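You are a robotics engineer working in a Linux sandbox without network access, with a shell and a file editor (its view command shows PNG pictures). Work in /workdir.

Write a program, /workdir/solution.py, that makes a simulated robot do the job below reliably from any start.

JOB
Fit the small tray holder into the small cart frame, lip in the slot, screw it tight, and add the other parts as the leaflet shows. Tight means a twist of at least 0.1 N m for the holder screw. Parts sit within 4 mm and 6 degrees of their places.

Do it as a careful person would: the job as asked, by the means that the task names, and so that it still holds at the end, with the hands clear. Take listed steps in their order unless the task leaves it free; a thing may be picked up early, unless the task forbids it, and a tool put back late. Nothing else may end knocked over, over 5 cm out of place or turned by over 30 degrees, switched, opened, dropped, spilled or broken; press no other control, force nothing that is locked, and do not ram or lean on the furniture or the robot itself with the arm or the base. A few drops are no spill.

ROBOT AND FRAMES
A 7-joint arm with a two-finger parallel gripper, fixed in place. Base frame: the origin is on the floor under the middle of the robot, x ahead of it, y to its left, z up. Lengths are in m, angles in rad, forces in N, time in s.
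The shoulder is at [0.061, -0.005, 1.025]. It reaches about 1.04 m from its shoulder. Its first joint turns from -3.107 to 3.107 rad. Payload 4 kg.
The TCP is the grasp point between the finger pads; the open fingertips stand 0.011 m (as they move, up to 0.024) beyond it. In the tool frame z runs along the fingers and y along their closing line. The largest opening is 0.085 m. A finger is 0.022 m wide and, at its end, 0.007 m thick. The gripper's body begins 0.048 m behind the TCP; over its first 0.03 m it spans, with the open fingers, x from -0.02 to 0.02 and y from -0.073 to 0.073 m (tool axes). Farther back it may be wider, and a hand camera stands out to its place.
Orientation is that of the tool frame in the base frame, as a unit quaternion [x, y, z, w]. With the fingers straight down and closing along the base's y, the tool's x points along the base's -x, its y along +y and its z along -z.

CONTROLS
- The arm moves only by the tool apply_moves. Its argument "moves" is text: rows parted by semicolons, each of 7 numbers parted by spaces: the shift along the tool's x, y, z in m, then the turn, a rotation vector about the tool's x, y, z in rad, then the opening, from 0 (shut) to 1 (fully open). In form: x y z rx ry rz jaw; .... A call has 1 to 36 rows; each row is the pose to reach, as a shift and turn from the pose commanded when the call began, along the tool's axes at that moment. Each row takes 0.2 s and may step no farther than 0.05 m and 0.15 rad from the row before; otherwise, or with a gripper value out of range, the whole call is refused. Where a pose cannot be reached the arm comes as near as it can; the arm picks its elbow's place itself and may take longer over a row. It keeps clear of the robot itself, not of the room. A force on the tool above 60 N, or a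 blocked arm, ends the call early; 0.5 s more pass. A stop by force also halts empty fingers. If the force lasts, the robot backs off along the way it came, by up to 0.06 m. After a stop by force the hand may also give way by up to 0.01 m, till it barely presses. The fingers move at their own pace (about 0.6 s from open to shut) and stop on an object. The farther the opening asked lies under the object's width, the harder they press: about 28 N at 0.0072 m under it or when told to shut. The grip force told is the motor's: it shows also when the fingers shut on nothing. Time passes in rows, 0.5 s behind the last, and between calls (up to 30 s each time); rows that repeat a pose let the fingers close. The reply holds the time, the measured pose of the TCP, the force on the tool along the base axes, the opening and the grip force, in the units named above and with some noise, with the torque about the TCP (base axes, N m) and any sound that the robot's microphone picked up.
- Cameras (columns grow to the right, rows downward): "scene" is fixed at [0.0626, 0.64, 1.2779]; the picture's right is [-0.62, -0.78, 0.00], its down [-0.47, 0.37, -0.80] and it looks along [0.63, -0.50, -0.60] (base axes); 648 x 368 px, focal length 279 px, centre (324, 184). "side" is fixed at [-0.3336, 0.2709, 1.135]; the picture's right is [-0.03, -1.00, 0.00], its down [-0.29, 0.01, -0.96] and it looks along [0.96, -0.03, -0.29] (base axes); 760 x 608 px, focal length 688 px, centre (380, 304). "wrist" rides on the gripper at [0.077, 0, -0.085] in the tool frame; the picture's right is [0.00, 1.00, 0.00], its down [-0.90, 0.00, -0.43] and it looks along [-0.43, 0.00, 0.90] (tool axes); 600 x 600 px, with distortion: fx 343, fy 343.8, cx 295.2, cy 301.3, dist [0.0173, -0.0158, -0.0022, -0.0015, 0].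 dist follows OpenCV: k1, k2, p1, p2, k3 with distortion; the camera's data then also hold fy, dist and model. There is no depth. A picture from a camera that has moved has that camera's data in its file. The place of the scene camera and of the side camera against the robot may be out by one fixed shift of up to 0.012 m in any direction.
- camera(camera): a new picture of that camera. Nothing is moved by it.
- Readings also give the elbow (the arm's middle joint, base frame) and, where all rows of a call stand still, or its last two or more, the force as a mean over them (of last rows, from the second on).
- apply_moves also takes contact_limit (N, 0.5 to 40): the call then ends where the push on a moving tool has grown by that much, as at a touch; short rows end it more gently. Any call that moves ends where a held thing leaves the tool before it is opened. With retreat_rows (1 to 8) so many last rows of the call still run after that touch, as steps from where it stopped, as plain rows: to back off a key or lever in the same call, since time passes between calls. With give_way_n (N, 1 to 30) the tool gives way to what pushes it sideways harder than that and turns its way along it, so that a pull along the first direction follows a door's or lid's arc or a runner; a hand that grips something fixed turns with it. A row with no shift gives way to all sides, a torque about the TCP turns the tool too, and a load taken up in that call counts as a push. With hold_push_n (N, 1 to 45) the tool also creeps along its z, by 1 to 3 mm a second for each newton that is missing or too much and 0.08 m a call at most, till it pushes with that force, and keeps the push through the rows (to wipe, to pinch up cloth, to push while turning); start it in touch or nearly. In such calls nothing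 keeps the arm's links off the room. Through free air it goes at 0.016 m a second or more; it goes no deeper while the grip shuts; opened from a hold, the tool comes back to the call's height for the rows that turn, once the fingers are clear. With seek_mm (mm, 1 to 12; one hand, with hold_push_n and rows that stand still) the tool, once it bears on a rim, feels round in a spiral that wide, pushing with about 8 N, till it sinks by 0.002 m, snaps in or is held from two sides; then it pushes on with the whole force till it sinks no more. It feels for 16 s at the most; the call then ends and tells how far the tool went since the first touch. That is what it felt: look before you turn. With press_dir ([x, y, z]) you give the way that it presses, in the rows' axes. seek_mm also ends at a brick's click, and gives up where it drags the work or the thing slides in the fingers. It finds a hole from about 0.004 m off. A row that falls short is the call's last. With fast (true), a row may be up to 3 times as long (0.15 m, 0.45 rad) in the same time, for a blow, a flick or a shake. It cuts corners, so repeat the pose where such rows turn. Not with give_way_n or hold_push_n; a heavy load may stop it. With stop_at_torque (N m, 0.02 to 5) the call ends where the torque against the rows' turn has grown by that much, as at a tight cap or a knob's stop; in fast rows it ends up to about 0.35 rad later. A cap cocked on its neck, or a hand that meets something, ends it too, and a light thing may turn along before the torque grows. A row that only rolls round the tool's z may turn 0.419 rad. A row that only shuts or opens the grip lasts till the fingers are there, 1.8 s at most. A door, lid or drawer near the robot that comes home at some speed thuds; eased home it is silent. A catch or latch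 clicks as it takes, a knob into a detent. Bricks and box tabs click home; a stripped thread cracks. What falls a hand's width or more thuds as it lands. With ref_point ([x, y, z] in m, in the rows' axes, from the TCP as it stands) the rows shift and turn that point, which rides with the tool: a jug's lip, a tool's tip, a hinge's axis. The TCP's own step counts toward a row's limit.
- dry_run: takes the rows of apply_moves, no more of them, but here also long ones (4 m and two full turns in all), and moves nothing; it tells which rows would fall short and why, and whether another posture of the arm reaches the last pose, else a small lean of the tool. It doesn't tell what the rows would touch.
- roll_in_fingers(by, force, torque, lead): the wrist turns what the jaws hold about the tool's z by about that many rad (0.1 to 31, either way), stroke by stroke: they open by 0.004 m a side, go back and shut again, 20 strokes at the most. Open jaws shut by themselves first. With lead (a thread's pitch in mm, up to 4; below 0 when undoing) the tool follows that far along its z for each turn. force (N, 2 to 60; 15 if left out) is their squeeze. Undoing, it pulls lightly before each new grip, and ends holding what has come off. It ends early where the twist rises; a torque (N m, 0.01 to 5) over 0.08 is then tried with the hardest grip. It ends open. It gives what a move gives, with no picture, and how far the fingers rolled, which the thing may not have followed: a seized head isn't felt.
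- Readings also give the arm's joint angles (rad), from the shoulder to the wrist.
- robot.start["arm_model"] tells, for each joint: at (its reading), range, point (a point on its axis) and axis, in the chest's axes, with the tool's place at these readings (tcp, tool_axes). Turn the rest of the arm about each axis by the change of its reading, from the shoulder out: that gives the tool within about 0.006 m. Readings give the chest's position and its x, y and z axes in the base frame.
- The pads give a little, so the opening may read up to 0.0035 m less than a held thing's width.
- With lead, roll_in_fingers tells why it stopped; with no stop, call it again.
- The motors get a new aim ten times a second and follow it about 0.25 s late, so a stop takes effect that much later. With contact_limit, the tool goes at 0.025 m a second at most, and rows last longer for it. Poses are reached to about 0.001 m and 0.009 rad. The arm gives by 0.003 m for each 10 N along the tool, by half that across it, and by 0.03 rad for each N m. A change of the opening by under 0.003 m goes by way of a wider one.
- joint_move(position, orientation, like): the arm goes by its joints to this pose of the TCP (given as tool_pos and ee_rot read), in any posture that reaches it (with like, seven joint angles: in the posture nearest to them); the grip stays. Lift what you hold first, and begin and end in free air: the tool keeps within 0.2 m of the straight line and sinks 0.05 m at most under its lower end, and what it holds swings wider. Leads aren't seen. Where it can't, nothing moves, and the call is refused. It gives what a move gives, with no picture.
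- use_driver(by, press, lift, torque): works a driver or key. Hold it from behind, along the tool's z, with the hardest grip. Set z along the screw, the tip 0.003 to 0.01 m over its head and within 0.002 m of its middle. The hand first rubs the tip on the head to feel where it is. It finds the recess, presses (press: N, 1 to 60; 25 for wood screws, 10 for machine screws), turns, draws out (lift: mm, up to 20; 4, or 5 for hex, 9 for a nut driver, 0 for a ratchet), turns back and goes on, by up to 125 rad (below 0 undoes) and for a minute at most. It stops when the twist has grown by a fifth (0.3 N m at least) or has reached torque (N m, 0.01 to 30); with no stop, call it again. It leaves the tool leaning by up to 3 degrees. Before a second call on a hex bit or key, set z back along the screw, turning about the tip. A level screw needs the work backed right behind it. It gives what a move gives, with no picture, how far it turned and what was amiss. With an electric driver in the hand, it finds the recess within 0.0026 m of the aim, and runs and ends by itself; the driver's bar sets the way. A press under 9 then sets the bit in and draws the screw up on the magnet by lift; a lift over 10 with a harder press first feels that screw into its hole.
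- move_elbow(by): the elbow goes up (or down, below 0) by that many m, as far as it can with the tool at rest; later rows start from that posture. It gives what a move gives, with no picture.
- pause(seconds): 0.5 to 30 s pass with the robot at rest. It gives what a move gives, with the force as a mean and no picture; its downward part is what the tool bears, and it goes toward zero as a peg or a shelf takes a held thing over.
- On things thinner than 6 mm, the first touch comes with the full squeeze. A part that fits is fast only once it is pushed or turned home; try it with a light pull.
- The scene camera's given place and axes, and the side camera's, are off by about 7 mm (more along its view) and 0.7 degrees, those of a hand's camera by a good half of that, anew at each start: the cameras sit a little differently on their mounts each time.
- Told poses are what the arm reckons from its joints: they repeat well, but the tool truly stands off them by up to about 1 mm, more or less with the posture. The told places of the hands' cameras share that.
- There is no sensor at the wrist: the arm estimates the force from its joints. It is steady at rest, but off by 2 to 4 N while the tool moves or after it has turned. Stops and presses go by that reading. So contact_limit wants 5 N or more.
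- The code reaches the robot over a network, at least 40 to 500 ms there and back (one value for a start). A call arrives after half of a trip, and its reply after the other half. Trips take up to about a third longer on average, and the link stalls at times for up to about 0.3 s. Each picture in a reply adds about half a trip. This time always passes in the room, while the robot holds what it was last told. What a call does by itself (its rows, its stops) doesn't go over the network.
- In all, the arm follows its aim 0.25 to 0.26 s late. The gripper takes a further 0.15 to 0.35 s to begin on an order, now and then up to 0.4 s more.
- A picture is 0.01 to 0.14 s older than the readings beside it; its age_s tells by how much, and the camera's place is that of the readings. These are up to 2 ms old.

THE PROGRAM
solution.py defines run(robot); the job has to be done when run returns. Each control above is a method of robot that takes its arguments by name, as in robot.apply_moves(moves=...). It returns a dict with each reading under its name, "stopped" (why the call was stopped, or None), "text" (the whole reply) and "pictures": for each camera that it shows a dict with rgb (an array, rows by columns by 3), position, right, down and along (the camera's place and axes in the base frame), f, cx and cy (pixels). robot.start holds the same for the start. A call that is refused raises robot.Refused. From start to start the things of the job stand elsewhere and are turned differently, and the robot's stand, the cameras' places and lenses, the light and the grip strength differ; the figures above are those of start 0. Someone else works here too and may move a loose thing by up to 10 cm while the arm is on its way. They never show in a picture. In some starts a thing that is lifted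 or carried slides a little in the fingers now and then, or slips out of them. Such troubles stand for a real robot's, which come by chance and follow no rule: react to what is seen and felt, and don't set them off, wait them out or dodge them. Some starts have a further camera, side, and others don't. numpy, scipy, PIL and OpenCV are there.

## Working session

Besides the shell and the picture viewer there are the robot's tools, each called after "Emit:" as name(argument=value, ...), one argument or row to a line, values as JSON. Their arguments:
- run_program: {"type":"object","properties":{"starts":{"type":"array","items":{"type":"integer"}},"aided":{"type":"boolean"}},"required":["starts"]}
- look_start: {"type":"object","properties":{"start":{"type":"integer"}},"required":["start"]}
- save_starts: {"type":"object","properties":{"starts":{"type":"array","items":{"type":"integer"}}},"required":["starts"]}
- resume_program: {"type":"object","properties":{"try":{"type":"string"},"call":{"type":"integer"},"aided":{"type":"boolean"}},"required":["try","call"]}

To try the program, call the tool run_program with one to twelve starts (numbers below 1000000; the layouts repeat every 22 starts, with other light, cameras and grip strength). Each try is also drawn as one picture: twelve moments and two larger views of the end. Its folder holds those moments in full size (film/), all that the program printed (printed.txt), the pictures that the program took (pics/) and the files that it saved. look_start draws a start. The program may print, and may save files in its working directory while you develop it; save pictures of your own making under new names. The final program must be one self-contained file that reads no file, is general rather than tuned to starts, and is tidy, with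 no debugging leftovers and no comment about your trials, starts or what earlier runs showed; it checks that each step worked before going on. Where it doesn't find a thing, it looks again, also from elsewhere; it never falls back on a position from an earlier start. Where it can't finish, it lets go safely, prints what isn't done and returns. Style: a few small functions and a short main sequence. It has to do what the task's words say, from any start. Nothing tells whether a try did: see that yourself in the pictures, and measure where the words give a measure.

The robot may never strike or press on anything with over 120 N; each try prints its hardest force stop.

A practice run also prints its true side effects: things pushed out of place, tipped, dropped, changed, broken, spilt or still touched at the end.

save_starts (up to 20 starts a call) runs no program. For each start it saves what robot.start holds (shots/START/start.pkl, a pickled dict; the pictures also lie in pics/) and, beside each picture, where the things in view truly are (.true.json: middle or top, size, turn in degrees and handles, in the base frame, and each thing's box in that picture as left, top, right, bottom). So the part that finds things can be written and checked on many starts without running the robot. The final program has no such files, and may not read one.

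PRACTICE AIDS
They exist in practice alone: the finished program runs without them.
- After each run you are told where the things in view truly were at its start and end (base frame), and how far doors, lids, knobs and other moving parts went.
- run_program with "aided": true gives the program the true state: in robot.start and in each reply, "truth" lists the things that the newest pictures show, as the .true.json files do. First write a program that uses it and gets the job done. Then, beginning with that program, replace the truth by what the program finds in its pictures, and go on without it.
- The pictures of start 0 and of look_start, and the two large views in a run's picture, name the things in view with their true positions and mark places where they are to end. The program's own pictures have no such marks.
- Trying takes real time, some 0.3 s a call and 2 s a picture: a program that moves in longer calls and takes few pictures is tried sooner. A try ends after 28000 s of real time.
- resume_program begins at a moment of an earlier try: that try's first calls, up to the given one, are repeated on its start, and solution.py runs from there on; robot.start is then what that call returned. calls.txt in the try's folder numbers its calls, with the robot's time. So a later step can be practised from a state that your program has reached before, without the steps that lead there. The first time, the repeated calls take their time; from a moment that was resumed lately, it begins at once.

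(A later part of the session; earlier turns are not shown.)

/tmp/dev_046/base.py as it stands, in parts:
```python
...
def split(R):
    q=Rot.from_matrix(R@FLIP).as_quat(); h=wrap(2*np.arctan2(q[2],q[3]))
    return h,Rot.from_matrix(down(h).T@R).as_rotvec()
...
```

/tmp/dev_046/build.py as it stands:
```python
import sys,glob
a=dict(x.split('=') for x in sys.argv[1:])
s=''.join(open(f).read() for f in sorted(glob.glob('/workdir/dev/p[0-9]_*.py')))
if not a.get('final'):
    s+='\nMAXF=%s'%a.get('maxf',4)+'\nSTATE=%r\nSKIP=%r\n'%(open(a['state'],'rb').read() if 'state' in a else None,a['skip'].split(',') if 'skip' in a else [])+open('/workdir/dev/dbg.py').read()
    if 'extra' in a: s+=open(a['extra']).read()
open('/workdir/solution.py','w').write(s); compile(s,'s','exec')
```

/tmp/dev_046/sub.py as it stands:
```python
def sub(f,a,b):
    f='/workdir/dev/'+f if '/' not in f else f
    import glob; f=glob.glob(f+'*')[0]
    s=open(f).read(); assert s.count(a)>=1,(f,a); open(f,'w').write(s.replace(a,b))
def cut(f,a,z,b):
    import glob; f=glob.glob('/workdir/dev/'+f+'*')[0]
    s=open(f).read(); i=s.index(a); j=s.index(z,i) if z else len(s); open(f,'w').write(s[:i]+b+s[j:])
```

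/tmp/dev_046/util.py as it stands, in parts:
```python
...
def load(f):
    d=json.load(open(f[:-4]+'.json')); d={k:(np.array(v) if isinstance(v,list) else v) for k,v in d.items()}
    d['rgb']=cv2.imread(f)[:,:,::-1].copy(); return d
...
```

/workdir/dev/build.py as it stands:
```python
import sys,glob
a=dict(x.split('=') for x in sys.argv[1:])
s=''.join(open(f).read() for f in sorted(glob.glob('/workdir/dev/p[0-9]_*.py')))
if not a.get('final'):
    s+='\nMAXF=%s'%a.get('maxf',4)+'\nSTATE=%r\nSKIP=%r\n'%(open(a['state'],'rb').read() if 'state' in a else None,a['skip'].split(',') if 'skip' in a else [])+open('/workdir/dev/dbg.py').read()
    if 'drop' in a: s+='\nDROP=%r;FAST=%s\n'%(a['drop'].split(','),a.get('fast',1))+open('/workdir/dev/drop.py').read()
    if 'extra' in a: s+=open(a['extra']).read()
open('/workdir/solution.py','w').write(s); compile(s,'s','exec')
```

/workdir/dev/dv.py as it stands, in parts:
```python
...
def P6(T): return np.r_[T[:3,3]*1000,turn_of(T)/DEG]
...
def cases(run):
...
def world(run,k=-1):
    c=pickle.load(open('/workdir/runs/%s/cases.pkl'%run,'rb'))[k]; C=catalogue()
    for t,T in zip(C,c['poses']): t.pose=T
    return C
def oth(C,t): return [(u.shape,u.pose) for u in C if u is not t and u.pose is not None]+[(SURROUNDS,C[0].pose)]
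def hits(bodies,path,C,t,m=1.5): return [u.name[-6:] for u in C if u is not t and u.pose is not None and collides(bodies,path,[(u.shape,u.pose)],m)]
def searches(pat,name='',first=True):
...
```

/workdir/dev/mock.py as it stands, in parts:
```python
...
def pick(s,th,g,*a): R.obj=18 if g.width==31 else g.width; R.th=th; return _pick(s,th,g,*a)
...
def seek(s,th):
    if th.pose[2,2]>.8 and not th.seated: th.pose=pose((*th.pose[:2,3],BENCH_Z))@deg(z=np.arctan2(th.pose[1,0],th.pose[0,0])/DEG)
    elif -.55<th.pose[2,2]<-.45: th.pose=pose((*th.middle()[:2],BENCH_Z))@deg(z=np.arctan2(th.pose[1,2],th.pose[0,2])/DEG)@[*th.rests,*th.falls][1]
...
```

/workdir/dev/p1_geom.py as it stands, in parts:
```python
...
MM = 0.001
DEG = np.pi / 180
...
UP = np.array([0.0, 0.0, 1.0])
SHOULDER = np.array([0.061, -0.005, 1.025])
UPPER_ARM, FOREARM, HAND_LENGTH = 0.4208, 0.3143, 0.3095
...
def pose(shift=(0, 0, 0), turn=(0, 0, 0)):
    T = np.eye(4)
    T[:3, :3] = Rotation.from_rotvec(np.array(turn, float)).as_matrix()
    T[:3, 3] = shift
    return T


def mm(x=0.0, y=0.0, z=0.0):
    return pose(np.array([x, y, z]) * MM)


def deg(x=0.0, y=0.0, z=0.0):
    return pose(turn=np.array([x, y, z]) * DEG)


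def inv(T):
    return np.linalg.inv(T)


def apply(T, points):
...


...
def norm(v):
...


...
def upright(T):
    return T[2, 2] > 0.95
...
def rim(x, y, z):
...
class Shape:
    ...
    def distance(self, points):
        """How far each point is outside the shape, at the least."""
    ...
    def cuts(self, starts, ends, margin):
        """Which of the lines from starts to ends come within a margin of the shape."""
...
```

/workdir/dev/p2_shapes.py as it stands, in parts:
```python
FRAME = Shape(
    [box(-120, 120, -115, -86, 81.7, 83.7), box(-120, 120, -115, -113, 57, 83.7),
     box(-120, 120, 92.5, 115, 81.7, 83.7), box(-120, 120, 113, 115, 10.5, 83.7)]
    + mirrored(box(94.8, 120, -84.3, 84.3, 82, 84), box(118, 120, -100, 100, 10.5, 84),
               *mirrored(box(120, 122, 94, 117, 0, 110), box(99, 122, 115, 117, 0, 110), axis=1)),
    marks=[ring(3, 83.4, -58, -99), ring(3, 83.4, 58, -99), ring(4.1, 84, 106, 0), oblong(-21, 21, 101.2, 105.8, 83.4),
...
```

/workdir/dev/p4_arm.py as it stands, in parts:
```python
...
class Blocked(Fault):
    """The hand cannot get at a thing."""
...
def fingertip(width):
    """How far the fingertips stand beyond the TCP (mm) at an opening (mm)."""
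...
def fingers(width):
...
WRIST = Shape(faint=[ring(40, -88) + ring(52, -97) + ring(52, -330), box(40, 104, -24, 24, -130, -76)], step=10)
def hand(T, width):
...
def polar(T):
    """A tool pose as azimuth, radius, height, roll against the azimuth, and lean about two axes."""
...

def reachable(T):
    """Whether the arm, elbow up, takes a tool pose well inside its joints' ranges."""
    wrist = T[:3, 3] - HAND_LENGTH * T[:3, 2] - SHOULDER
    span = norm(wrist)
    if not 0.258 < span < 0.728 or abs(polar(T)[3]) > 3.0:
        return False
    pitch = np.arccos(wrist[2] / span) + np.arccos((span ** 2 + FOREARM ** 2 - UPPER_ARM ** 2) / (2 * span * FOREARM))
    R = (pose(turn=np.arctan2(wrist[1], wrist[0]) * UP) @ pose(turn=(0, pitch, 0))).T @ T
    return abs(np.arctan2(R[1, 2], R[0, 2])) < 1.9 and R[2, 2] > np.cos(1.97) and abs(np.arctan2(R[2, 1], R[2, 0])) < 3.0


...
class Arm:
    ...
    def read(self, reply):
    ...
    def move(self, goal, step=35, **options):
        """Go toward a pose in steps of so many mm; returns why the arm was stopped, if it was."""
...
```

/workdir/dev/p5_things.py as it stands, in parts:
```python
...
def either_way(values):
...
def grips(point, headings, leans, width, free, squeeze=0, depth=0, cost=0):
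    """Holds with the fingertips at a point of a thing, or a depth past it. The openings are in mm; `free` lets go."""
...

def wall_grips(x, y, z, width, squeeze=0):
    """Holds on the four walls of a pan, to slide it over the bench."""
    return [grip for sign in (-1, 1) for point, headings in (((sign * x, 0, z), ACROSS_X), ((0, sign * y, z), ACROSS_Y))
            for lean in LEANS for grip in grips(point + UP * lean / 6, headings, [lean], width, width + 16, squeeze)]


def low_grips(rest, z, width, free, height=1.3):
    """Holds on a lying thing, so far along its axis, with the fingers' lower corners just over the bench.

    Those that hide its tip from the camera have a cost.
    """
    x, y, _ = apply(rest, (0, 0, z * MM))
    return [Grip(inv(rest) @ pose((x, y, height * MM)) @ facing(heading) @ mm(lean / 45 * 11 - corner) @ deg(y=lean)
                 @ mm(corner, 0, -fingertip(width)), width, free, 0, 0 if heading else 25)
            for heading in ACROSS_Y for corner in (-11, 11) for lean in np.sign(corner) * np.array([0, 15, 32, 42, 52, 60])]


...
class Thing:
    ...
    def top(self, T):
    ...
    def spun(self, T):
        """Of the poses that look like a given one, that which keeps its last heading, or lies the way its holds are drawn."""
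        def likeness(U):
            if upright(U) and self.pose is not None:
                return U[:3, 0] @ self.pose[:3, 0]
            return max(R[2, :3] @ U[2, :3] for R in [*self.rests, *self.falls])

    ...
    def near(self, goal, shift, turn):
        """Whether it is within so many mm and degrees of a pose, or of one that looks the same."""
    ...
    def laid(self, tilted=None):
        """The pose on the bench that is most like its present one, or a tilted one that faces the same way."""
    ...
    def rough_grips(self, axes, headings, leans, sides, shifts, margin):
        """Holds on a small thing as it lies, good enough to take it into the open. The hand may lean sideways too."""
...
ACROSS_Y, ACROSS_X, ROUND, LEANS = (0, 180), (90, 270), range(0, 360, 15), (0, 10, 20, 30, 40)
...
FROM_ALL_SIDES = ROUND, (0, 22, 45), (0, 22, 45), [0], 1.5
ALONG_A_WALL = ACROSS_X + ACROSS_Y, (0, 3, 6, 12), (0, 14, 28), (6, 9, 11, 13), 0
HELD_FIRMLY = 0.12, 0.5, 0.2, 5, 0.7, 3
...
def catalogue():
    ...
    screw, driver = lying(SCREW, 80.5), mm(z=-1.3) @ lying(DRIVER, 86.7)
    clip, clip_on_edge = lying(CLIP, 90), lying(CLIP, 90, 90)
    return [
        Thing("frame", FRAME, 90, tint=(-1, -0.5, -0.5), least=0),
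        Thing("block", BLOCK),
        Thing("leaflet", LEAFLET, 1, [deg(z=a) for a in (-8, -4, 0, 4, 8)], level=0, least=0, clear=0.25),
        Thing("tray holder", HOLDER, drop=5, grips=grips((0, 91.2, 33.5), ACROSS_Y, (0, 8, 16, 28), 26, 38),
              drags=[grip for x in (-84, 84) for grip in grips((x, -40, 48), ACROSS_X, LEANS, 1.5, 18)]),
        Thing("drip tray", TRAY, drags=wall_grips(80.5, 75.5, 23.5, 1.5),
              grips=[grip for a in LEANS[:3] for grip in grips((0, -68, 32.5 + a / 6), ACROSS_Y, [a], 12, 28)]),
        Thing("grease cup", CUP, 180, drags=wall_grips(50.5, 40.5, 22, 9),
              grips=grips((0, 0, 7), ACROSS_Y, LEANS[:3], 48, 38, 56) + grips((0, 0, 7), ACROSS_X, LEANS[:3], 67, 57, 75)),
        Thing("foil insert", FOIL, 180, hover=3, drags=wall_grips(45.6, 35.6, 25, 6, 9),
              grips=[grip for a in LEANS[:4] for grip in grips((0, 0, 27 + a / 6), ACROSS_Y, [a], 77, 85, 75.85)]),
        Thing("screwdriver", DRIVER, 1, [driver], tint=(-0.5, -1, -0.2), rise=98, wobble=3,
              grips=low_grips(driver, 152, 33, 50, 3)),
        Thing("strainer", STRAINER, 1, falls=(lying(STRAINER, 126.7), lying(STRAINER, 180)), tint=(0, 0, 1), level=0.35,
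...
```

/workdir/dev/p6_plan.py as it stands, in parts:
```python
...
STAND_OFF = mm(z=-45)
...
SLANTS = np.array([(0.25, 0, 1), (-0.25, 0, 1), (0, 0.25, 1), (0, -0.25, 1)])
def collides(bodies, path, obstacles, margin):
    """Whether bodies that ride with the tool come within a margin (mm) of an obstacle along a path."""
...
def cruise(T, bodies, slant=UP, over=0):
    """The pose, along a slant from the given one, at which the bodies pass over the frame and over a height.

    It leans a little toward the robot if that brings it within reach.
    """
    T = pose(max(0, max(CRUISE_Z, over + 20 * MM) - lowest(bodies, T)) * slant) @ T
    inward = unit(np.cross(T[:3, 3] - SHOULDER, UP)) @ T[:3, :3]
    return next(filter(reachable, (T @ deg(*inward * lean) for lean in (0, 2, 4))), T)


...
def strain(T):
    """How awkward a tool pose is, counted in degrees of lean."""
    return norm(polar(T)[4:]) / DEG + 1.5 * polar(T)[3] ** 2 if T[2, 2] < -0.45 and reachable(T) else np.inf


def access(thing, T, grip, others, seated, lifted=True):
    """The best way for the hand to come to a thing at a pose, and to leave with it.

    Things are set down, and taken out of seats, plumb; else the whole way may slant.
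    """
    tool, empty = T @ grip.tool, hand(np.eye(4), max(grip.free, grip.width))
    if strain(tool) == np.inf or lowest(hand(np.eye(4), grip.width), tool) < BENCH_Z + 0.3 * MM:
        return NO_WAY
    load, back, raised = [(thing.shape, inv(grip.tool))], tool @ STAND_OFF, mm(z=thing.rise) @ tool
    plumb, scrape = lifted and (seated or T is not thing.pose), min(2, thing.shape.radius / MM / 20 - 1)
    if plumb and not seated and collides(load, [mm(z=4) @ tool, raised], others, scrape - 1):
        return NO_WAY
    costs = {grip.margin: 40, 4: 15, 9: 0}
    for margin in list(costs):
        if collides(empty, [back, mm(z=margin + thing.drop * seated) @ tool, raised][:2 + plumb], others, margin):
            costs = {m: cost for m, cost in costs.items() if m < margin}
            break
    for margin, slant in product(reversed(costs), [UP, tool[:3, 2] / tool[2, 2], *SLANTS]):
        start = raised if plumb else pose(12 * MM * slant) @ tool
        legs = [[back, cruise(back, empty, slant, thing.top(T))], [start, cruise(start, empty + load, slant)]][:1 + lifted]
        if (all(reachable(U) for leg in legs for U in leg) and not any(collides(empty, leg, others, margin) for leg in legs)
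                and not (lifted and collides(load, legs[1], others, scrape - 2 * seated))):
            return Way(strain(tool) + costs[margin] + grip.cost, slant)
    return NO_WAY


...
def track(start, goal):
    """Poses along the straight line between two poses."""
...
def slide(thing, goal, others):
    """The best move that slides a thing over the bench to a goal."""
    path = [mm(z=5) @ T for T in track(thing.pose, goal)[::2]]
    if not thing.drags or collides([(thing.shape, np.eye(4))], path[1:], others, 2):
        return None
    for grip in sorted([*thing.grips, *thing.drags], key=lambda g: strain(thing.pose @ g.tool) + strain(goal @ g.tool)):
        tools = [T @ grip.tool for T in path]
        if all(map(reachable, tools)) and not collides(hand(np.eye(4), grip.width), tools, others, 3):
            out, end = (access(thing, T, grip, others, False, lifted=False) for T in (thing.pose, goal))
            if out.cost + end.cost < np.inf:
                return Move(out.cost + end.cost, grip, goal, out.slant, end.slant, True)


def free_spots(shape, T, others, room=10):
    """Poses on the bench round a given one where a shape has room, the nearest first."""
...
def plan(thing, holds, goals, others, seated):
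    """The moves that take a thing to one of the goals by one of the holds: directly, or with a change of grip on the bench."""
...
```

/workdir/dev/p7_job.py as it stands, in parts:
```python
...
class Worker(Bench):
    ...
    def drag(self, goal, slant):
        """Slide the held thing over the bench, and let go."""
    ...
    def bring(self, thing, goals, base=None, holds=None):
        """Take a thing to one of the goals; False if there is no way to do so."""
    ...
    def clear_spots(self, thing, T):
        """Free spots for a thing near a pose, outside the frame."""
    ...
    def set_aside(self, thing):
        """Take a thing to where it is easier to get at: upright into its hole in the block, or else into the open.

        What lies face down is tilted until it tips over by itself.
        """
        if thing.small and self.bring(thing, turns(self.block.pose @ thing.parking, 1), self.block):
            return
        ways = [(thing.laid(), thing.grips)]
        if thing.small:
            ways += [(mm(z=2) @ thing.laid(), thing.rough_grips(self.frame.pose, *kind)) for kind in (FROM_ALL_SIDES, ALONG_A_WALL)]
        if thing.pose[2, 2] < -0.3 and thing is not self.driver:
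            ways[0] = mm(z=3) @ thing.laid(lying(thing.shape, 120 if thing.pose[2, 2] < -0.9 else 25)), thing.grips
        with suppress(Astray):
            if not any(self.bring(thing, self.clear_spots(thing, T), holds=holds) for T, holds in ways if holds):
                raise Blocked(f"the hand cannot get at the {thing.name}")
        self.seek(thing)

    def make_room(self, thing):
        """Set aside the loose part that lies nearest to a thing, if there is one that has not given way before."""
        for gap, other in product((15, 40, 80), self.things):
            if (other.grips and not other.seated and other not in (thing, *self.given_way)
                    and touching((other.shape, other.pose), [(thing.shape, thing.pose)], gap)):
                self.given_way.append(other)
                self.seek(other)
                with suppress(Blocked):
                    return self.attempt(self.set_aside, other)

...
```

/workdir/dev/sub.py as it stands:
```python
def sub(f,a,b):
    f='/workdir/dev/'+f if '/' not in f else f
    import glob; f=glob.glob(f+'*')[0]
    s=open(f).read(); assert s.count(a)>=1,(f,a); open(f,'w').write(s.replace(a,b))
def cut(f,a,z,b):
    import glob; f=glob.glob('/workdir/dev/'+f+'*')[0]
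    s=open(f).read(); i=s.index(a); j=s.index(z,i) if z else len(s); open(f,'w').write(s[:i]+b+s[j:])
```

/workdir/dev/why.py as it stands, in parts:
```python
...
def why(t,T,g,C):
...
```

```bash
cd /workdir && ls runs | grep -E "start(16|38|60|82|104)$" | tr '\n' ' '; cat > /tmp/t.py <<'E'
exec(open('/workdir/dev/dv.py').read())
r=[x.split('/')[-2] for x in sorted(glob.glob('/workdir/runs/*/cases.pkl')) if int(x.split('/')[-2].split('start')[1])%22==16]; print(r)
C=world(r[-1]); F=C[0].pose; print(P6(F), 'shoulder in frame',apply(inv(F),SHOULDER)*1000)
for t in C: print(t.name,P6(inv(F)@t.pose))
E
python /tmp/t.py; cat dev/truth.py | head -30; python - <<'E'
import pickle
s=pickle.load(open('/workdir/shots/16/start.pkl','rb')); print(s['arm_model'])
E
```

```text
016_start16 024_start38 047_start16 048_start16 ['047_start16', '048_start16']
[ 581.43 -308.22  740.     -0.     -0.   -135.08] shoulder in frame [ 154.36 -582.21  285.  ]
frame [ 0.  0.  0.  0.  0. -0.]
block [-275.38   99.32    0.      0.      0.      0.09]
leaflet [-68.72 174.86   0.     0.     0.    -3.14]
tray holder [-0.01 -0.18 47.    0.    0.    0.08]
drip tray [268.13 110.45  -0.     0.     0.    74.9 ]
grease cup [  -0.21    0.99   20.2    -0.     -0.   -179.86]
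foil insert [ 96.04   5.25 121.1   -0.15  -0.06 -35.64]
import pickle,glob,numpy as np,os
def run_of(s): return glob.glob('/workdir/runs/01[56]_start%d'%(s%22))[0]
def truth_of(s):
    d=run_of(s); f=glob.glob(d+'/**/truth.pkl',recursive=True)[0]; out=[]
    for t in pickle.load(open(f,'rb')):
        if not any(t['name']==u['name'] and np.linalg.norm(np.subtract(t['centre'],u['centre']))<.01 for u in out): out.append(t)
    return out
{'at': [2.17311, -0.76533, 1.39801, 1.58441, 0.75817, 1.67901, 2.40314], 'range': [[-3.05433, 3.05433], [-2.19911, 2.19911], [-3.05433, 3.05433], [0.03491, 2.53073], [-3.05433, 3.05433], [-2.04204, 2.04204], [-3.05433, 3.05433]], 'point': [[0.06, 0.0, -0.1284], [0.0644, 0.003, 0.0], [0.1523, -0.1134, 0.1517], [0.2314, -0.2304, 0.3078], [0.3813, -0.0881, 0.3349], [0.4592, -0.0172, 0.3465], [0.4594, -0.0171, 0.179]], 'axis': [[0.0, 0.0, 1.0], [-0.824, -0.5666, 0.0], [-0.3925, 0.5709, -0.7211], [-0.5441, 0.488, 0.6825], [-0.7361, -0.668, -0.1093], [-0.6719, 0.7407, -0.0013], [-0.0018, 0.0001, 1.0]], 'slides': [False, False, False, False, False, False, False], 'tcp': [0.4596, -0.0171, 0.037], 'tool_axes': [[-1.0, 0.0017, -0.0018], [0.0017, 1.0, -0.0001], [0.0018, -0.0001, -1.0]]}Traceback (most recent call last):
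  File "/tmp/t.py", line 4, in <module>
    for t in C: print(t.name,P6(inv(F)@t.pose))
                                ~~~~~~^~~~~~~
ValueError: matmul: Input operand 1 does not have enough dimensions (has 0, gufunc core with signature (n?,k),(k,m?)->(n?,m?) requires 1)
```

```bash
cd /workdir && cat > /tmp/t.py <<'E'
exec(open('/workdir/dev/why.py').read().split('for r in')[0])
C=world('048_start16',0); F=C[0].pose
for t in C: print(t.name,None if t.pose is None else P6(inv(F)@t.pose).round())
t=C[-1]; t.pose=F@mm(-49.2,122.3)
def info(T):
    wrist = T[:3, 3] - HAND_LENGTH * T[:3, 2] - SHOULDER; span = norm(wrist)
    pitch = np.arccos(wrist[2] / span) + np.arccos(min(1,(span ** 2 + FOREARM ** 2 - UPPER_ARM ** 2) / (2 * span * FOREARM)))
    R = (pose(turn=np.arctan2(wrist[1], wrist[0]) * UP) @ pose(turn=(0, pitch, 0))).T @ T
    return '%.1f q5 %.2f q7 %.3f'%(span*1000,np.arctan2(R[1, 2], R[0, 2]),np.arctan2(R[2, 1], R[2, 0]))
for h,lean,side,shift in product((90,270,267,273),(0,1.5),(14,17,20,24),(12,13,14)):
    for g in t.rough_grips(F,[h],[lean],[side],[shift],0):
        T=t.pose@g.tool; U=inv(F)@T
        if U[1,3]<.125 or U[0,2]>0: continue
        w=why(t,t.pose,g,C)
        if w!='reach' and 'frame' not in w: print(h,lean,side,shift,(U@mm(z=24))[:3,3]*1000,info(T),w,round(g.width))
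E
python /tmp/t.py
```

```text
frame [-0.  0.  0.  0.  0.  0.]
block [-275.  100.    0.    0.    0.    0.]
leaflet [-68. 175.   0.   0.   0.  -3.]
tray holder [-291.  -87.    0.    0.    0.    0.]
drip tray [269. 110.  -0.   0.   0.  75.]
grease cup [ 280. -129.    0.    0.    0.  152.]
foil insert [ 449. -123.    0.    0.    0.    0.]
screwdriver [-448.   33.    5.   63.   69.  -67.]
strainer [ -98. -172.    0.    0.    0.    3.]
hose clip [-156.   17.   -0.    0.    0.   21.]
first screw [-49. 122.   0.   0.   0.  -1.]
second screw [-81.  43.   0.   0.   0.  -1.]
90 0 17 13 [-51.12 135.3    7.94] 726.7 q5 0.30 q7 -0.108 hand eaflet 13
90 0 20 13 [-51.26 135.3    8.11] 724.2 q5 0.35 q7 -0.068 hand eaflet 14
90 0 24 13 [-51.42 135.3    8.82] 721.4 q5 0.43 q7 -0.013 hand eaflet 15
```

```bash
cd /workdir && cat > /tmp/t2.py <<'E'
exec(open('/tmp/t.py').read().split('for h,lean')[0].replace('for t in C: print','for t in []: print'))
reachable=lambda T:True
for h,lean,side,shift in product((270,268,272,274),(0,1,2),(14,16,18,21),(11,12,13,14)):
    for g in t.rough_grips(F,[h],[lean],[side],[shift],0):
        T=t.pose@g.tool; U=inv(F)@T
        if U[1,3]<.125 or U[0,2]>0: continue
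        w=why(t,t.pose,g,C)
        if w!='reach' and 'frame' not in w: print(h,lean,side,shift,'head at x %.1f'%(apply(inv(g.tool),(0,0,.019))[0]*1000),info(T),w,round(g.width))
E
python /tmp/t2.py; grep -h "FAULT a pose" runs/05*/log.txt | cut -c1-420 | head -5
```

```text
270 0 14 13 head at x 13.0 729.7 q5 0.24 q7 2.993 lift 12
270 0 16 13 head at x 13.0 727.7 q5 0.28 q7 3.020 lift 13
270 0 18 13 head at x 13.0 725.8 q5 0.32 q7 3.047 lift 14
270 0 21 13 head at x 13.0 723.4 q5 0.37 q7 3.088 lift 14
270 1 14 13 head at x 13.0 735.0 q5 0.24 q7 2.962 lift 12
270 1 16 13 head at x 13.0 733.0 q5 0.28 q7 2.995 lift 13
270 1 18 13 head at x 13.0 731.1 q5 0.31 q7 3.023 lift 14
270 1 21 13 head at x 13.0 728.6 q5 0.37 q7 3.063 lift 14
270 2 14 12 head at x 11.9 739.3 q5 0.25 q7 2.954 lift 12
270 2 14 13 head at x 12.9 740.3 q5 0.25 q7 2.954 lift 12
270 2 16 12 head at x 11.9 737.3 q5 0.28 q7 2.967 lift 13
270 2 16 13 head at x 12.9 738.2 q5 0.28 q7 2.967 lift 13
270 2 18 12 head at x 11.9 735.3 q5 0.32 q7 2.981 lift 14
270 2 18 13 head at x 12.9 736.3 q5 0.32 q7 2.981 lift 14
270 2 21 13 head at x 12.9 733.7 q5 0.37 q7 3.028 lift 14
272 1 14 13 head at x 13.0 737.8 q5 0.24 q7 2.990 lift 12
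272 1 16 13 head at x 13.0 736.2 q5 0.28 q7 3.004 lift 13
272 1 18 13 head at x 13.0 734.7 q5 0.31 q7 3.031 lift 14
272 1 21 13 head at x 13.0 732.7 q5 0.37 q7 3.074 lift 14
272 2 14 13 head at x 12.9 743.2 q5 0.25 q7 2.987 lift 12
272 2 16 13 head at x 12.9 741.5 q5 0.28 q7 3.001 lift 13
272 2 18 12 head at x 11.9 738.9 q5 0.32 q7 3.014 lift 14
272 2 18 13 head at x 12.9 739.9 q5 0.32 q7 3.014 lift 14
272 2 21 12 head at x 11.9 736.9 q5 0.37 q7 3.035 lift 14
272 2 21 13 head at x 12.9 737.9 q5 0.37 q7 3.035 lift 14
274 2 14 13 head at x 12.9 746.0 q5 0.25 q7 3.020 lift 12
274 2 16 13 head at x 12.9 744.7 q5 0.28 q7 3.034 lift 13
274 2 18 13 head at x 12.9 743.5 q5 0.32 q7 3.047 lift 14
274 2 21 13 head at x 12.9 742.1 q5 0.37 q7 3.067 lift 14
  @489 FAULT a pose is out of reach ([3.06, -0.91, 1.92, 2.41, 1.37, 1.72, -3.05], 'clock: 1485.1\ntool_pos: [0.3977, 0.0098, 0.8871]\nee_rot: [0.816, -0.408, 0.364, 0.188]\nft_force: [6.4, -0.9, 1.0]\nwrist_torque: [0.31, 0.99, -0.57]\ngrip_width: 0.04\ngripper_force: 39.6\njoint angles: [3.058, -0.906, 1.923, 2.412, 1.368, 1.719, -3.054]\nelbow: [0.3879, -0.013, 1.289]\nout of reach, appr')
  @111 FAULT a pose is out of reach ([-0.47, 1.4, 0.83, 0.04, -0.75, 2.04, 0.26], 'clock: 246.3\ntool_pos: [0.6051, -0.3085, 0.8385]\nee_rot: [0.977, -0.128, -0.167, -0.03]\nft_force: [-0.1, 0.4, -2.4]\nwrist_torque: [-0.1, 0.1, -0.04]\ngrip_width: 0.04\ngripper_force: 0.0\njoint angles: [-0.469, 1.401, 0.826, 0.042, -0.75, 2.044, 0.262]\nelbow: [0.4271, -0.1941, 1.091]\njoints allow a tur')
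```

```bash
cd /workdir && cat > /tmp/e.py <<'E'
exec(open('/workdir/dev/sub.py').read())
sub('p4','''def reachable(T):
    """Whether the arm, elbow up, takes a tool pose well inside its joints' ranges."""''','''def reachable(T, stretched=False):
    """Whether the arm, elbow up, takes a tool pose well inside its joints' ranges, or else when almost straight."""''')
sub('p4','0.258 < span < 0.728 or','0.258 < span < (0.734 if stretched else 0.728) or')
cut('p6','''    return norm(polar(T)[4:]) / DEG + 1.5''','def access','''    if T[2, 2] > -0.45 or not reachable(T, stretched=True):
        return np.inf
    return norm(polar(T)[4:]) / DEG + 1.5 * polar(T)[3] ** 2 + 150 * (not reachable(T))


''')
sub('p6','''        if (all(reachable(U) for leg in legs for U in leg) and not any(collides(empty, leg, others, margin) for leg in legs)
''','''        if (all(reachable(U, stretched=not reachable(tool)) for leg in legs for U in leg)
                and not any(collides(empty, leg, others, margin) for leg in legs)
''')
sub('p5','(6, 9, 11, 13), 0','(6, 9, 11, 12.3, 13), -0.3')
# keep the heading of a thing that stands on its head too
sub('p5','            if upright(U) and self.pose is not None:','            if abs(U[2, 2]) > 0.95 and self.pose is not None:')
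# wall grips near the corners
cut('p5','def wall_grips','def low_grips','''def wall_grips(x, y, z, width, squeeze=0):
    """Holds on the four walls of a pan, to slide it over the bench. Those off the middle of a wall have a cost."""
    return [grip for sign, off, lean in product((-1, 1), (0, -0.5, 0.5), LEANS)
            for point, headings in (((sign * x, off * y, z), ACROSS_X), ((off * x, sign * y, z), ACROSS_Y))
            for grip in grips(point + UP * lean / 6, headings, [lean], width, width + 16, squeeze, cost=100 * abs(off))]


''')
sub('p6','key=lambda g: strain(thing.pose @ g.tool) + strain(goal @ g.tool)):','key=lambda g: g.cost + strain(thing.pose @ g.tool) + strain(goal @ g.tool)):')
E
python /tmp/e.py; cat > /tmp/t.py <<'E'
exec(open('/workdir/dev/why.py').read().split('for r in')[0])
c=searches('058_start112',first=False)[-1]; t=c.thing; t.pose=t.spun(c.match[0]); O=oth(c.C,t); F=c.F
print(dict(collections.Counter(why(t,t.pose,g,c.C) for g in t.drags)))
t0=time.time(); S=list(islice((U for U in free_spots(t.shape,t.laid(),O,18) if abs(apply(inv(F),U[:3,3])[:2]).max()>.126),60))
for m in plan(t,t.grips,S,O,False): print(m.cost,m.slide,P6(inv(F)@m.goal),P6(m.grip.tool))
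print(time.time()-t0)
for u in c.C[8:]: print(u.name,P6(inv(F)@u.pose))
E
python /tmp/t.py; python dev/build.py maxf=1; python dev/mock.py 16 | head -5 | cut -c1-200; sed -n '/== clear/,/== fit/p' /tmp/mock/log16 | cut -c1-150 | head -30
```

```text
{'hand frame': 204, 'reach': 12}
48.77602529525757
strainer [-206.38  100.22    7.      0.      0.     58.36]
hose clip [-281.73   58.43    8.7    88.64   54.34  -88.64]
first screw [-129.86    8.6    -0.      0.      0.      0.97]
second screw [-147.17   38.79    0.      0.      0.      2.11]
16 64s ['Stopped: the hand cannot get at the second screw. Not done: '] ['@18 the hand cannot get at the second screw']  [-49.2 122.3   0. ] y-0 t0.0 
== clear the frame @0 t=0 cpu=1
  @0 pick first screw [-81.   42.5   0. ] y-0 t0.0 roll/lean [41.  0. 40.] w 10.6
   @3 confirm first screw 0.90 moved [0. 0. 0. 0. 0. 0.] [-81.   42.5   0. ] y-0 t0.0 
   w 10.6 f 0.0
   @10 hold first screw w10.6 ['0.90', '0.90', '0.90', '0.90', '0.90', '0.90', '0.90', '0.90', '0.90', '0.90', '0.90', '0.90', '0.90', '0.90', '0.90']
  @10 over [-303.  100.    4.] y-30 t0.0 roll/lean [-3.  0. 40.]
   @12 hold first screw w10.6 ['0.90', '0.90', '0.90', '0.90', '0.90', '0.90', '0.90', '0.90', '0.90', '0.90', '0.90', '0.90', '0.90', '0.90', '0.90']
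   base 0.90 [ 0. -0.]
   release at [-303.  100.    4.] y-30 t0.0
   @17 confirm first screw 0.90 moved [ 0.  0.  0.  0.  0. -0.] [-303.  100.    4.] y-30 t0.0 
  @18 FAULT the hand cannot get at the second screw 
  @18 FAULT the hand cannot get at the second screw 
  @18 FAULT the hand cannot get at the second screw 
  @18 FAULT the hand cannot get at the second screw 
  @18 FAULT the hand cannot get at the second screw 
  @18 FAULT the hand cannot get at the second screw 
  @18 FAULT the hand cannot get at the second screw 
  @18 FAULT the hand cannot get at the second screw 
Stopped: the hand cannot get at the second screw. Not done: clear the frame, fit the holder, put in the first screw, put in the second screw, tighten 
END calls 19 cpu 65 ['@18 the hand cannot get at the second screw', '@18 the hand cannot get at the second screw', '@18 the hand cannot get at the sec
```

```bash
cd /workdir && cat > /tmp/t.py <<'E'
exec(open('/workdir/dev/why.py').read().split('for r in')[0])
c=searches('058_start112',first=False)[-1]; t=c.thing; t.pose=t.spun(c.match[0]); O=oth(c.C,t); F=c.F
print(t.name,P6(inv(F)@t.pose))
for g in t.drags[36:54]+t.drags[72:90]:
    T=inv(F)@t.pose@g.tool; s=fingers(g.free); P=apply(T,s.points); d=FRAME.distance(P); Q=apply(T,WRIST.points); e=FRAME.distance(Q)
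    print((T@mm(z=24))[:3,3].round(3)*1000,T[:3,2].round(2),'%.1f'%(d.min()*1000),s.points[d.argmin()]*1000,'%.1f'%(e.min()*1000),why(t,t.pose,g,c.C))
E
python /tmp/t.py | cut -c1-120 | head -40
```

```text
grease cup [  6.69 -92.55   0.     0.     0.     3.17]
[ -43. -116.   23.] [ 0.  0. -1.] -0.9 [  2.33 -12.5  -11.74] 24.7 hand frame
[ -43. -116.   23.] [-0. -0. -1.] -0.9 [ -2.33  12.5  -11.74] 24.7 hand frame
[ -16. -134.   23.] [ 0. -0. -1.] -0.7 [ 11.   -19.5  -13.74] 12.7 hand frame
[ -16. -134.   23.] [-0.  0. -1.] -0.7 [-11.    19.5  -13.74] 12.7 hand frame
[ -43. -115.   24.] [ 0.01 -0.17 -0.98] -0.6 [ 14.    52.73 -37.29] 21.9 hand frame
[ -43. -116.   24.] [-0.01  0.17 -0.98] -0.9 [ 14.    50.38 -32.85] 25.4 hand frame
[ -43. -116.   24.] [-0.01  0.17 -0.98] -0.9 [-14.   -50.38 -32.85] 25.4 hand frame
[ -43. -115.   24.] [ 0.01 -0.17 -0.98] -0.6 [-14.    52.73 -37.29] 23.7 hand frame
[ -16. -134.   24.] [-0.17 -0.01 -0.98] -0.9 [ 11.   -19.5  -13.74] 1.2 hand frame
[ -16. -134.   24.] [ 0.17  0.01 -0.98] -0.4 [ 20.   -31.92 -32.29] 20.8 hand frame
[ -16. -134.   24.] [ 0.17  0.01 -0.98] -0.4 [-20.    31.92 -32.29] -0.6 hand frame
[ -16. -134.   24.] [-0.17 -0.01 -0.98] -0.9 [-11.    19.5  -13.74] 26.3 hand frame
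[ -43. -115.   26.] [ 0.02 -0.34 -0.94] -1.0 [ 14.   -55.07 -41.73] 20.6 hand frame
[ -43. -116.   26.] [-0.02  0.34 -0.94] -0.9 [ 14.    14.75 -11.74] 26.4 hand frame
[ -43. -116.   26.] [-0.02  0.34 -0.94] -0.9 [-14.   -14.75 -11.74] 26.4 hand frame
[ -43. -115.   26.] [ 0.02 -0.34 -0.94] -1.0 [-14.    55.07 -41.73] 26.4 hand frame
[ -16. -134.   26.] [-0.34 -0.02 -0.94] -0.9 [-18.75 -40.69 -29.41] 0.1 hand frame
[ -17. -134.   26.] [ 0.34  0.02 -0.94] -0.9 [ 18.75 -40.69 -29.41] 9.0 hand frame
[-45. -75.  23.] [ 0.  0. -1.] -0.2 [-18.76  40.6  -35.24] 24.7 hand frame
[-45. -75.  23.] [-0. -0. -1.] -0.2 [ 18.76  40.6  -35.24] 24.7 hand frame
[  34. -132.   23.] [ 0. -0. -1.] -0.2 [-18.76 -40.6  -35.24] 12.7 hand frame
[  34. -132.   23.] [-0.  0. -1.] -0.2 [-18.76  40.6  -35.24] 25.3 hand frame
[-45. -75.  24.] [ 0.01 -0.17 -0.98] -0.4 [-20.   -31.92 -32.29] 21.7 hand frame
[-45. -75.  24.] [-0.01  0.17 -0.98] -0.6 [-14.    52.73 -37.29] 22.0 hand frame
[-45. -75.  24.] [-0.01  0.17 -0.98] -0.6 [ 14.    52.73 -37.29] 22.0 hand frame
[-45. -75.  24.] [ 0.01 -0.17 -0.98] -0.4 [ 20.    31.92 -32.29] 30.7 hand frame
[  34. -132.   24.] [-0.17 -0.01 -0.98] -0.4 [-20.   -31.92 -32.29] 4.2 hand frame
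[  34. -132.   24.] [ 0.17  0.01 -0.98] -0.4 [ 20.   -31.92 -32.29] 24.4 hand frame
[  34. -132.   24.] [ 0.17  0.01 -0.98] -0.4 [-20.    31.92 -32.29] 10.7 hand frame
[  34. -132.   24.] [-0.17 -0.01 -0.98] -0.4 [ 20.    31.92 -32.29] 17.8 hand frame
[-45. -75.  26.] [ 0.02 -0.34 -0.94] -1.0 [ 14.   -55.07 -41.73] 18.4 hand frame
[-45. -75.  26.] [-0.02  0.34 -0.94] -1.0 [-20.   -11.42 -32.29] 19.5 hand frame
[-45. -75.  26.] [-0.02  0.34 -0.94] -1.0 [ 20.    11.42 -32.29] 19.5 hand frame
[-45. -75.  26.] [ 0.02 -0.34 -0.94] -1.0 [-14.    55.07 -41.73] 30.6 hand frame
[  34. -132.   26.] [-0.34 -0.02 -0.94] -0.9 [-18.75 -40.69 -29.41] 0.3 hand frame
[  34. -132.   26.] [ 0.34  0.02 -0.94] -0.9 [ 18.75 -40.69 -29.41] 34.1 hand frame
```

```bash
cd /workdir && cat > /tmp/e.py <<'E'
exec(open('/workdir/dev/sub.py').read())
cut('p5','def wall_grips','def low_grips','''def wall_grips(x, y, z, width, squeeze=0, sides=(0, 20)):
    """Holds on the four walls of a pan, to slide it over the bench. At a cost, they lean sideways about its rim."""
    pivot = mm(z=fingertip(width) - 7)
    return [grip._replace(tool=grip.tool @ pivot @ deg(x=side) @ inv(pivot), cost=3 * abs(side))
            for sign, lean, side in product((-1, 1), LEANS, either_way(sides))
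            for point, headings in (((sign * x, 0, z), ACROSS_X), ((0, sign * y, z), ACROSS_Y))
            for grip in grips(point + UP * lean / 6, headings, [lean], width, width + 16, squeeze)]


''')
sub('p5','wall_grips(80.5, 75.5, 23.5, 1.5)','wall_grips(80.5, 75.5, 23.5, 1.5, sides=[0])')
E
python /tmp/e.py; cat > /tmp/t.py <<'E'
exec(open('/workdir/dev/why.py').read().split('for r in')[0])
c=searches('058_start112',first=False)[-1]; t=c.thing; t.pose=t.spun(c.match[0]); O=oth(c.C,t); F=c.F
print(dict(collections.Counter(why(t,t.pose,g,c.C) for g in t.drags)))
t0=time.time(); S=list(islice((U for U in free_spots(t.shape,t.laid(),O,18) if abs(apply(inv(F),U[:3,3])[:2]).max()>.126),60))
for m in plan(t,t.grips,S,O,False): print(m.cost,m.slide,P6(inv(F)@m.goal),P6(m.grip.tool))
print(time.time()-t0)
C=world('048_start16',0); F=C[0].pose; t=C[-2]; t.pose=F@mm(-49.2,122.3); O=oth(C,t)
G=t.rough_grips(F,*ALONG_A_WALL); print(dict(collections.Counter(why(t,t.pose,g,C) for g in G)))
for g in G:
    if why(t,t.pose,g,C) in('ok','come','lift'): print(P6(inv(F)@t.pose@g.tool),why(t,t.pose,g,C))
E
python /tmp/t.py
```

```text
{'hand frame': 160, 'reach': 45, 'come': 2, 'lift': 9}
50.17487144470215
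{'reach': 765, 'hand frame,eaflet': 43, 'hand frame': 509, 'hand eaflet': 2, 'lift': 1}
[ -45.16  135.3    31.08  119.84 -119.84  -14.71] lift
```

```bash
cd /workdir && cat > /tmp/t.py <<'E'
exec(open('/workdir/dev/why.py').read().split('for r in')[0])
C=world('048_start16',0); F=C[0].pose; t=C[-2]; t.pose=F@mm(-49.2,122.3); O=oth(C,t)
G=t.rough_grips(F,*ALONG_A_WALL)
for g in G:
    if why(t,t.pose,g,C) in('ok','come','lift'):
        tool=t.pose@g.tool; e=hand(np.eye(4),g.free); load=[(t.shape,inv(g.tool))]; s=mm(z=12)@tool; c=cruise(s,e+load)
        print(reachable(tool),reachable(s,True),reachable(c,True),P6(inv(s)@c),hits(e,[s,c],C,t,-.3),hits(load,[s,c],C,t,-.4),hits(e[:1],[s,s],C,t,-.3),hits(e[:1],[s,mm(z=100)@s],C,t,-.3))
        P=apply(inv(F)@s,e[0][0].points);Q=apply(inv(F)@c,e[0][0].points); k=FRAME.cuts(P,Q,-.0003); print(e[0][0].points[k][:5]*1000,P[k][:5]*1000)
E
python /tmp/t.py
```

```text
False True True [   0.     26.61 -106.73   -1.07   -3.74   -0.93] [] [] [] []
[] []
```

```bash
cd /workdir && cat >> /tmp/t.py <<'E'
        for sl in [UP,tool[:3,2]/tool[2,2],*SLANTS]:
            b=tool@STAND_OFF; c=cruise(b,e,sl,t.top(t.pose)); s=pose(12*MM*sl)@tool; d=cruise(s,e+load,sl)
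            print(sl,[(reachable(U,True),round(norm(U[:3,3]-HAND_LENGTH*U[:3,2]-SHOULDER)*1000,1)) for U in (b,c,s,d)],hits(e,[b,c],C,t,-.3),hits(e+load,[s,d],C,t,-.3))
E
python /tmp/t.py
```

```text
False True True [   0.     26.61 -106.73   -1.07   -3.74   -0.93] [] [] [] []
[] []
[0. 0. 1.] [(np.True_, np.float64(732.0)), (False, np.float64(745.0)), (np.True_, np.float64(730.5)), (np.True_, np.float64(726.7))] [] []
[-0.18 -0.18  1.  ] [(np.True_, np.float64(732.0)), (False, np.float64(742.4)), (np.True_, np.float64(730.0)), (False, np.float64(742.9))] [] []
[0.25 0.   1.  ] [(np.True_, np.float64(732.0)), (False, np.float64(759.9)), (np.True_, np.float64(733.0)), (False, np.float64(771.9))] [] []
[-0.25  0.    1.  ] [(np.True_, np.float64(732.0)), (np.True_, np.float64(730.2)), (np.True_, np.float64(728.1)), (np.True_, np.float64(723.4))] [] ['frame']
[0.   0.25 1.  ] [(np.True_, np.float64(732.0)), (np.True_, np.float64(724.0)), (np.True_, np.float64(728.8)), (np.True_, np.float64(720.4))] [] ['frame']
[ 0.   -0.25  1.  ] [(np.True_, np.float64(732.0)), (False, np.float64(756.0)), (np.True_, np.float64(732.3)), (False, np.float64(764.9))] [] []
```

```bash
cd /workdir && cat > /tmp/e.py <<'E'
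exec(open('/workdir/dev/sub.py').read())
sub('p6','for lean in (0, 2, 4))), T)','for lean in (0, 2, 4, 6))), T)')
sub('p7','''            if not any(self.bring(thing, self.clear_spots(thing, T), holds=holds) for T, holds in ways if holds):
                raise Blocked(f"the hand cannot get at the {thing.name}")
        self.seek(thing)
''','''            if not any(self.bring(thing, self.clear_spots(thing, T), holds=holds) for T, holds in ways if holds):
                self.edge_out(thing)
        self.seek(thing)

    def edge_out(self, thing):
        """Slide a thing half way toward a free spot, so that it can be held in other ways."""
        others = self.others(thing)
        for spot in islice(free_spots(thing.shape, thing.laid(), others), 30):
            if not thing.near(spot, 10, 180) and (move := slide(thing, track(thing.pose, spot)[8], others)):
                self.pick(thing, move.grip, move.slant_out)
                return self.drag(move.goal, move.slant_in)
        raise Blocked(f"the hand cannot get at the {thing.name}")
''')
E
python /tmp/e.py; cat > /tmp/t.py <<'E'
exec(open('/workdir/dev/why.py').read().split('for r in')[0])
c=searches('058_start112',first=False)[-1]; t=c.thing; t.pose=t.spun(c.match[0]); O=oth(c.C,t); F=c.F
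for k in range(4):
    S=list(islice((U for U in free_spots(t.shape,t.laid(),O,18) if abs(apply(inv(F),U[:3,3])[:2]).max()>.126),60))
    M=plan(t,t.grips,S,O,False) if k else []
    for m in M: print(m.cost,m.slide,P6(inv(F)@m.goal),P6(m.grip.tool))
    if M: break
    for spot in islice(free_spots(t.shape, t.laid(), O), 30):
        if not t.near(spot, 10, 180) and (m := slide(t, track(t.pose, spot)[8], O)): print('half',P6(inv(F)@m.goal),P6(m.grip.tool)); t.pose=m.goal; break
    else: print('stuck'); break
E
python /tmp/t.py & python dev/build.py maxf=1; python dev/mock.py 16 | head -5 | cut -c1-200; sed -n '/== clear/,/== fit/p' /tmp/mock/log16 | cut -c1-150 | tail -n +10 | head -30; wait
```

```text
half [ -8.45 -49.75   0.     0.     0.     3.17] [  0.    46.55  45.63 160.     0.     0.  ]
50.28252348196145 False [ 290.48 -166.85    0.      0.      0.     93.17] [   0.      5.92   23.27  116.4  -116.4    20.53]
16 65s ['Stopped: the hand cannot get at the second screw. Not done: '] ['@18 the hand cannot get at the second screw']  [-49.2 122.3   0. ] y-0 t0.0 
   @17 confirm first screw 0.90 moved [ 0.  0.  0.  0.  0. -0.] [-303.  100.    4.] y-30 t0.0 
  @18 FAULT the hand cannot get at the second screw 
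  @18 FAULT the hand cannot get at the second screw 
  @18 FAULT the hand cannot get at the second screw 
  @18 FAULT the hand cannot get at the second screw 
  @18 FAULT the hand cannot get at the second screw 
  @18 FAULT the hand cannot get at the second screw 
  @18 FAULT the hand cannot get at the second screw 
  @18 FAULT the hand cannot get at the second screw 
Stopped: the hand cannot get at the second screw. Not done: clear the frame, fit the holder, put in the first screw, put in the second screw, tighten 
END calls 19 cpu 66 ['@18 the hand cannot get at the second screw', '@18 the hand cannot get at the second screw', '@18 the hand cannot get at the sec
```

```bash
cd /workdir && cat dev/mock.py | head -60; cat > /tmp/t.py <<'E'
exec(open('/workdir/dev/why.py').read().split('for r in')[0])
C=world('048_start16',0); F=C[0].pose; t=C[-2]
for dx,dy,fy in product((0,),(-.6,0,.6),(-1,0,1)):
    C[0].pose=F1=F@mm(0,fy); t.pose=F1@mm(-49.2+dx,122.3+dy); O=oth(C,t)
    G=t.rough_grips(F1,*ALONG_A_WALL); T=mm(z=2)@t.laid()
    S=list(islice((U for U in free_spots(t.shape,T,O,18) if abs(apply(inv(F),U[:3,3])[:2]).max()>.126),60))
    print(dy,fy,[w for g in G if (w:=why(t,t.pose,g,C)) in ('ok','lift','come')],[(round(m.cost),P6(inv(F)@m.goal).round()) for m in plan(t,G,S,O,False)])
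E
python /tmp/t.py
```

```text
# kinematic mock: python dev/mock.py [v] [seed=N] layouts...   (runs the built solution.py with perfect perception)
import sys,os,io,contextlib; sys.path.insert(0,'/workdir/dev'); os.makedirs('/tmp/mock',exist_ok=True); os.chdir('/workdir')
_a=open('/workdir/dev/offplan.py').read().split("if __name__")[0]; exec(_a); _P6=P6
exec(compile(open('/workdir/solution.py').read(),'solution.py','exec')); os.chdir('/tmp/mock')
class Fake:
    class Refused(Exception): pass
    def __init__(s): s.T=pose((.48,-.1,1.08))@facing(0); s.w=85; s.obj=None; s.t=0; s.bad=[]; s.start=s.rep()
    def rep(s,**k): return dict(tool_pos=s.T[:3,3].copy(),ee_rot=Rotation.from_matrix(s.T[:3,:3]).as_quat(),grip_width=s.w*MM,gripper_force=0,clock=s.t,**{'joint angles':[0]*6+[polar(s.T)[3]]},**k)
    def apply_moves(s,moves,**k):
        R=np.array([r.split() for r in moves.split(';')],float); assert len(R)<=36; P=[s.T]+[s.T@pose(r[:3],r[3:6]) for r in R]
        for A,B in zip(P,P[1:]): assert close(A,B,50,.15/DEG),'row too long'
        if not reachable(P[-1]) and P[-1][2,3]<1.06: s.bad.append('reach@%d'%LAST.get('n',0))
        if W.frame.pose is not None and collides(hand(np.eye(4),s.w),[mm(z=4)@T for T in P],W.others(W.held or s.th),-.5) and len(R)!=9 and s.w not in(56,75) and abs(s.w-56)>.1: s.bad.append('hit@%d'%LAST.get('n',0))
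        s.T=P[-1]; s.w=R[-1,6]*85; s.t+=.2*len(R)+.7
        if s.w<1 or abs(s.w-75.3)<.01: s.w=s.obj
        return s.rep(**({'heard':'snap'} if len(R)==9 and W.held is W.clip else {}))
    def camera(s,camera):
        C=s.T@CAM; return s.rep(pictures={'wrist':dict(rgb=np.zeros((600,600,3),np.uint8),right=C[:3,0],down=C[:3,1],along=C[:3,2],position=C[:3,3],f=343,cx=300,cy=300)})
    def roll_in_fingers(s,**k): return s.rep(stopped='twist',**{'fingers rolled':14})
    use_driver=roll_in_fingers
    def pause(s,**k): return s.rep()
def fit(shape,T,*a,**k): LAST.setdefault('shares',[]).append((T,.9)); return T,.9
_pick=Worker.pick
def pick(s,th,g,*a): R.obj=18 if g.width==31 else g.width; R.th=th; return _pick(s,th,g,*a)
Worker.pick=pick
def seek(s,th):
    if th.pose[2,2]>.8 and not th.seated: th.pose=pose((*th.pose[:2,3],BENCH_Z))@deg(z=np.arctan2(th.pose[1,0],th.pose[0,0])/DEG)
    elif -.55<th.pose[2,2]<-.45: th.pose=pose((*th.middle()[:2],BENCH_Z))@deg(z=np.arctan2(th.pose[1,2],th.pose[0,2])/DEG)@[*th.rests,*th.falls][1]
Bench.seek=seek
def shake(C,rng,fall):
    for t in rng.permutation(C[3:])[:3]:
        for _ in range(99):
            a=rng.uniform(0,6.3); T=pose(rng.uniform(.04,.1)*np.array([np.cos(a),np.sin(a),0]))@t.pose
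            if fall: T=pose((*apply(T,t.shape.middle)[:2],BENCH_Z))@deg(z=rng.uniform(0,360))@[*t.rests,*t.falls][rng.integers(len(t.rests)+len(t.falls))]
            if not collides([(t.shape,np.eye(4))],[T,mm(z=1)@T],oth(C,t),5): t.pose=T; break
A=dict(x.split('=') for x in sys.argv[1:] if '=' in x)
for s in [int(x) for x in sys.argv[1:] if x.isdigit()]:
    os.chdir('/workdir'); F,C=scene(s); os.chdir('/tmp/mock'); R=Fake(); R.th=None; FAULTS.clear(); t0=time.time()
    if C[7].pose is None: C[7].pose=F@mm(-450,30)@deg(z=-70)@C[7].rests[0]
    for k,t in enumerate(C):
        if t.pose is None: t.pose=F@mm(-160,200)
    if 'seed' in A: shake(C,np.random.default_rng(int(A['seed'])*100+s),'fall' in sys.argv)
    def stock(w):
        for t,u in zip(w.things,C): t.pose=u.pose
    Bench.take_stock=stock; o=io.StringIO()
    with contextlib.redirect_stdout(o): run2(R)
    o=o.getvalue(); open('/tmp/mock/log%d'%s,'w').write(o); st=[l[:60] for l in o.splitlines() if l.startswith('Stopped')]
    bad=[t for t in C if st and t.name in st[0].split('.')[0]]
    print(s,'%.0fs'%(time.time()-t0),st or 'ok',FAULTS[:1] or '',R.bad[:4] or '',*[FP(t.pose) for t in bad],o[-500:] if 'CRASH' in FAULTS else '',flush=True)
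-0.6 -1 ['lift'] []
-0.6 0 ['lift'] []
-0.6 1 ['lift'] []
0 -1 ['lift'] []
0 0 ['lift'] []
0 1 ['ok'] [(626, array([145., -15.,   2.,   0.,   0., -90.]))]
0.6 -1 ['lift', 'lift'] []
0.6 0 ['lift', 'lift'] []
0.6 1 ['lift', 'lift'] []
```

```bash
cd /workdir && cat > /tmp/e.py <<'E'
exec(open('/workdir/dev/sub.py').read())
sub('p6','''    return next(filter(reachable, (T @ deg(*inward * lean) for lean in (0, 2, 4, 6))), T)''','''    return max((T @ deg(*inward * lean) for lean in (0, 2, 4)), key=lambda U: (reachable(U), reachable(U, stretched=True)))''')
E
python /tmp/e.py; python /tmp/t.py
```

```text
-0.6 -1 ['lift'] []
-0.6 0 ['lift'] []
-0.6 1 ['lift'] []
0 -1 ['ok'] [(644, array([-149.,  -34.,    2.,    0.,    0.,   90.]))]
0 0 ['ok'] [(626, array([145., -16.,   2.,   0.,   0., -90.]))]
0 1 ['ok'] [(626, array([145., -15.,   2.,   0.,   0., -90.]))]
0.6 -1 ['ok', 'ok'] [(628, array([-149.,  -33.,    2.,    0.,    0.,   90.]))]
0.6 0 ['ok', 'ok'] [(610, array([145., -16.,   2.,   0.,   0., -90.]))]
0.6 1 ['ok', 'ok'] [(610, array([145., -15.,   2.,   0.,   0., -90.]))]
```

```bash
cd /workdir && python - <<'E'
exec(open('/workdir/dev/sub.py').read())
sub('p5','(6, 9, 11, 12.3, 13), -0.3','(6, 9, 11, 12.3, 13, 13.7), -0.3')
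E
python /tmp/t.py | head -3; python dev/build.py maxf=6 "skip=holder,screw,cup,foil,tray,strainer,clip"; python dev/mock.py 16 | head -5 | cut -c1-200
```

```text
-0.6 -1 ['lift'] []
-0.6 0 ['lift'] []
-0.6 1 ['lift'] []
16 67s ['Stopped: the hand cannot get at the second screw. Not done: '] ['@18 the hand cannot get at the second screw']  [-49.2 122.3   0. ] y-0 t0.0 
```

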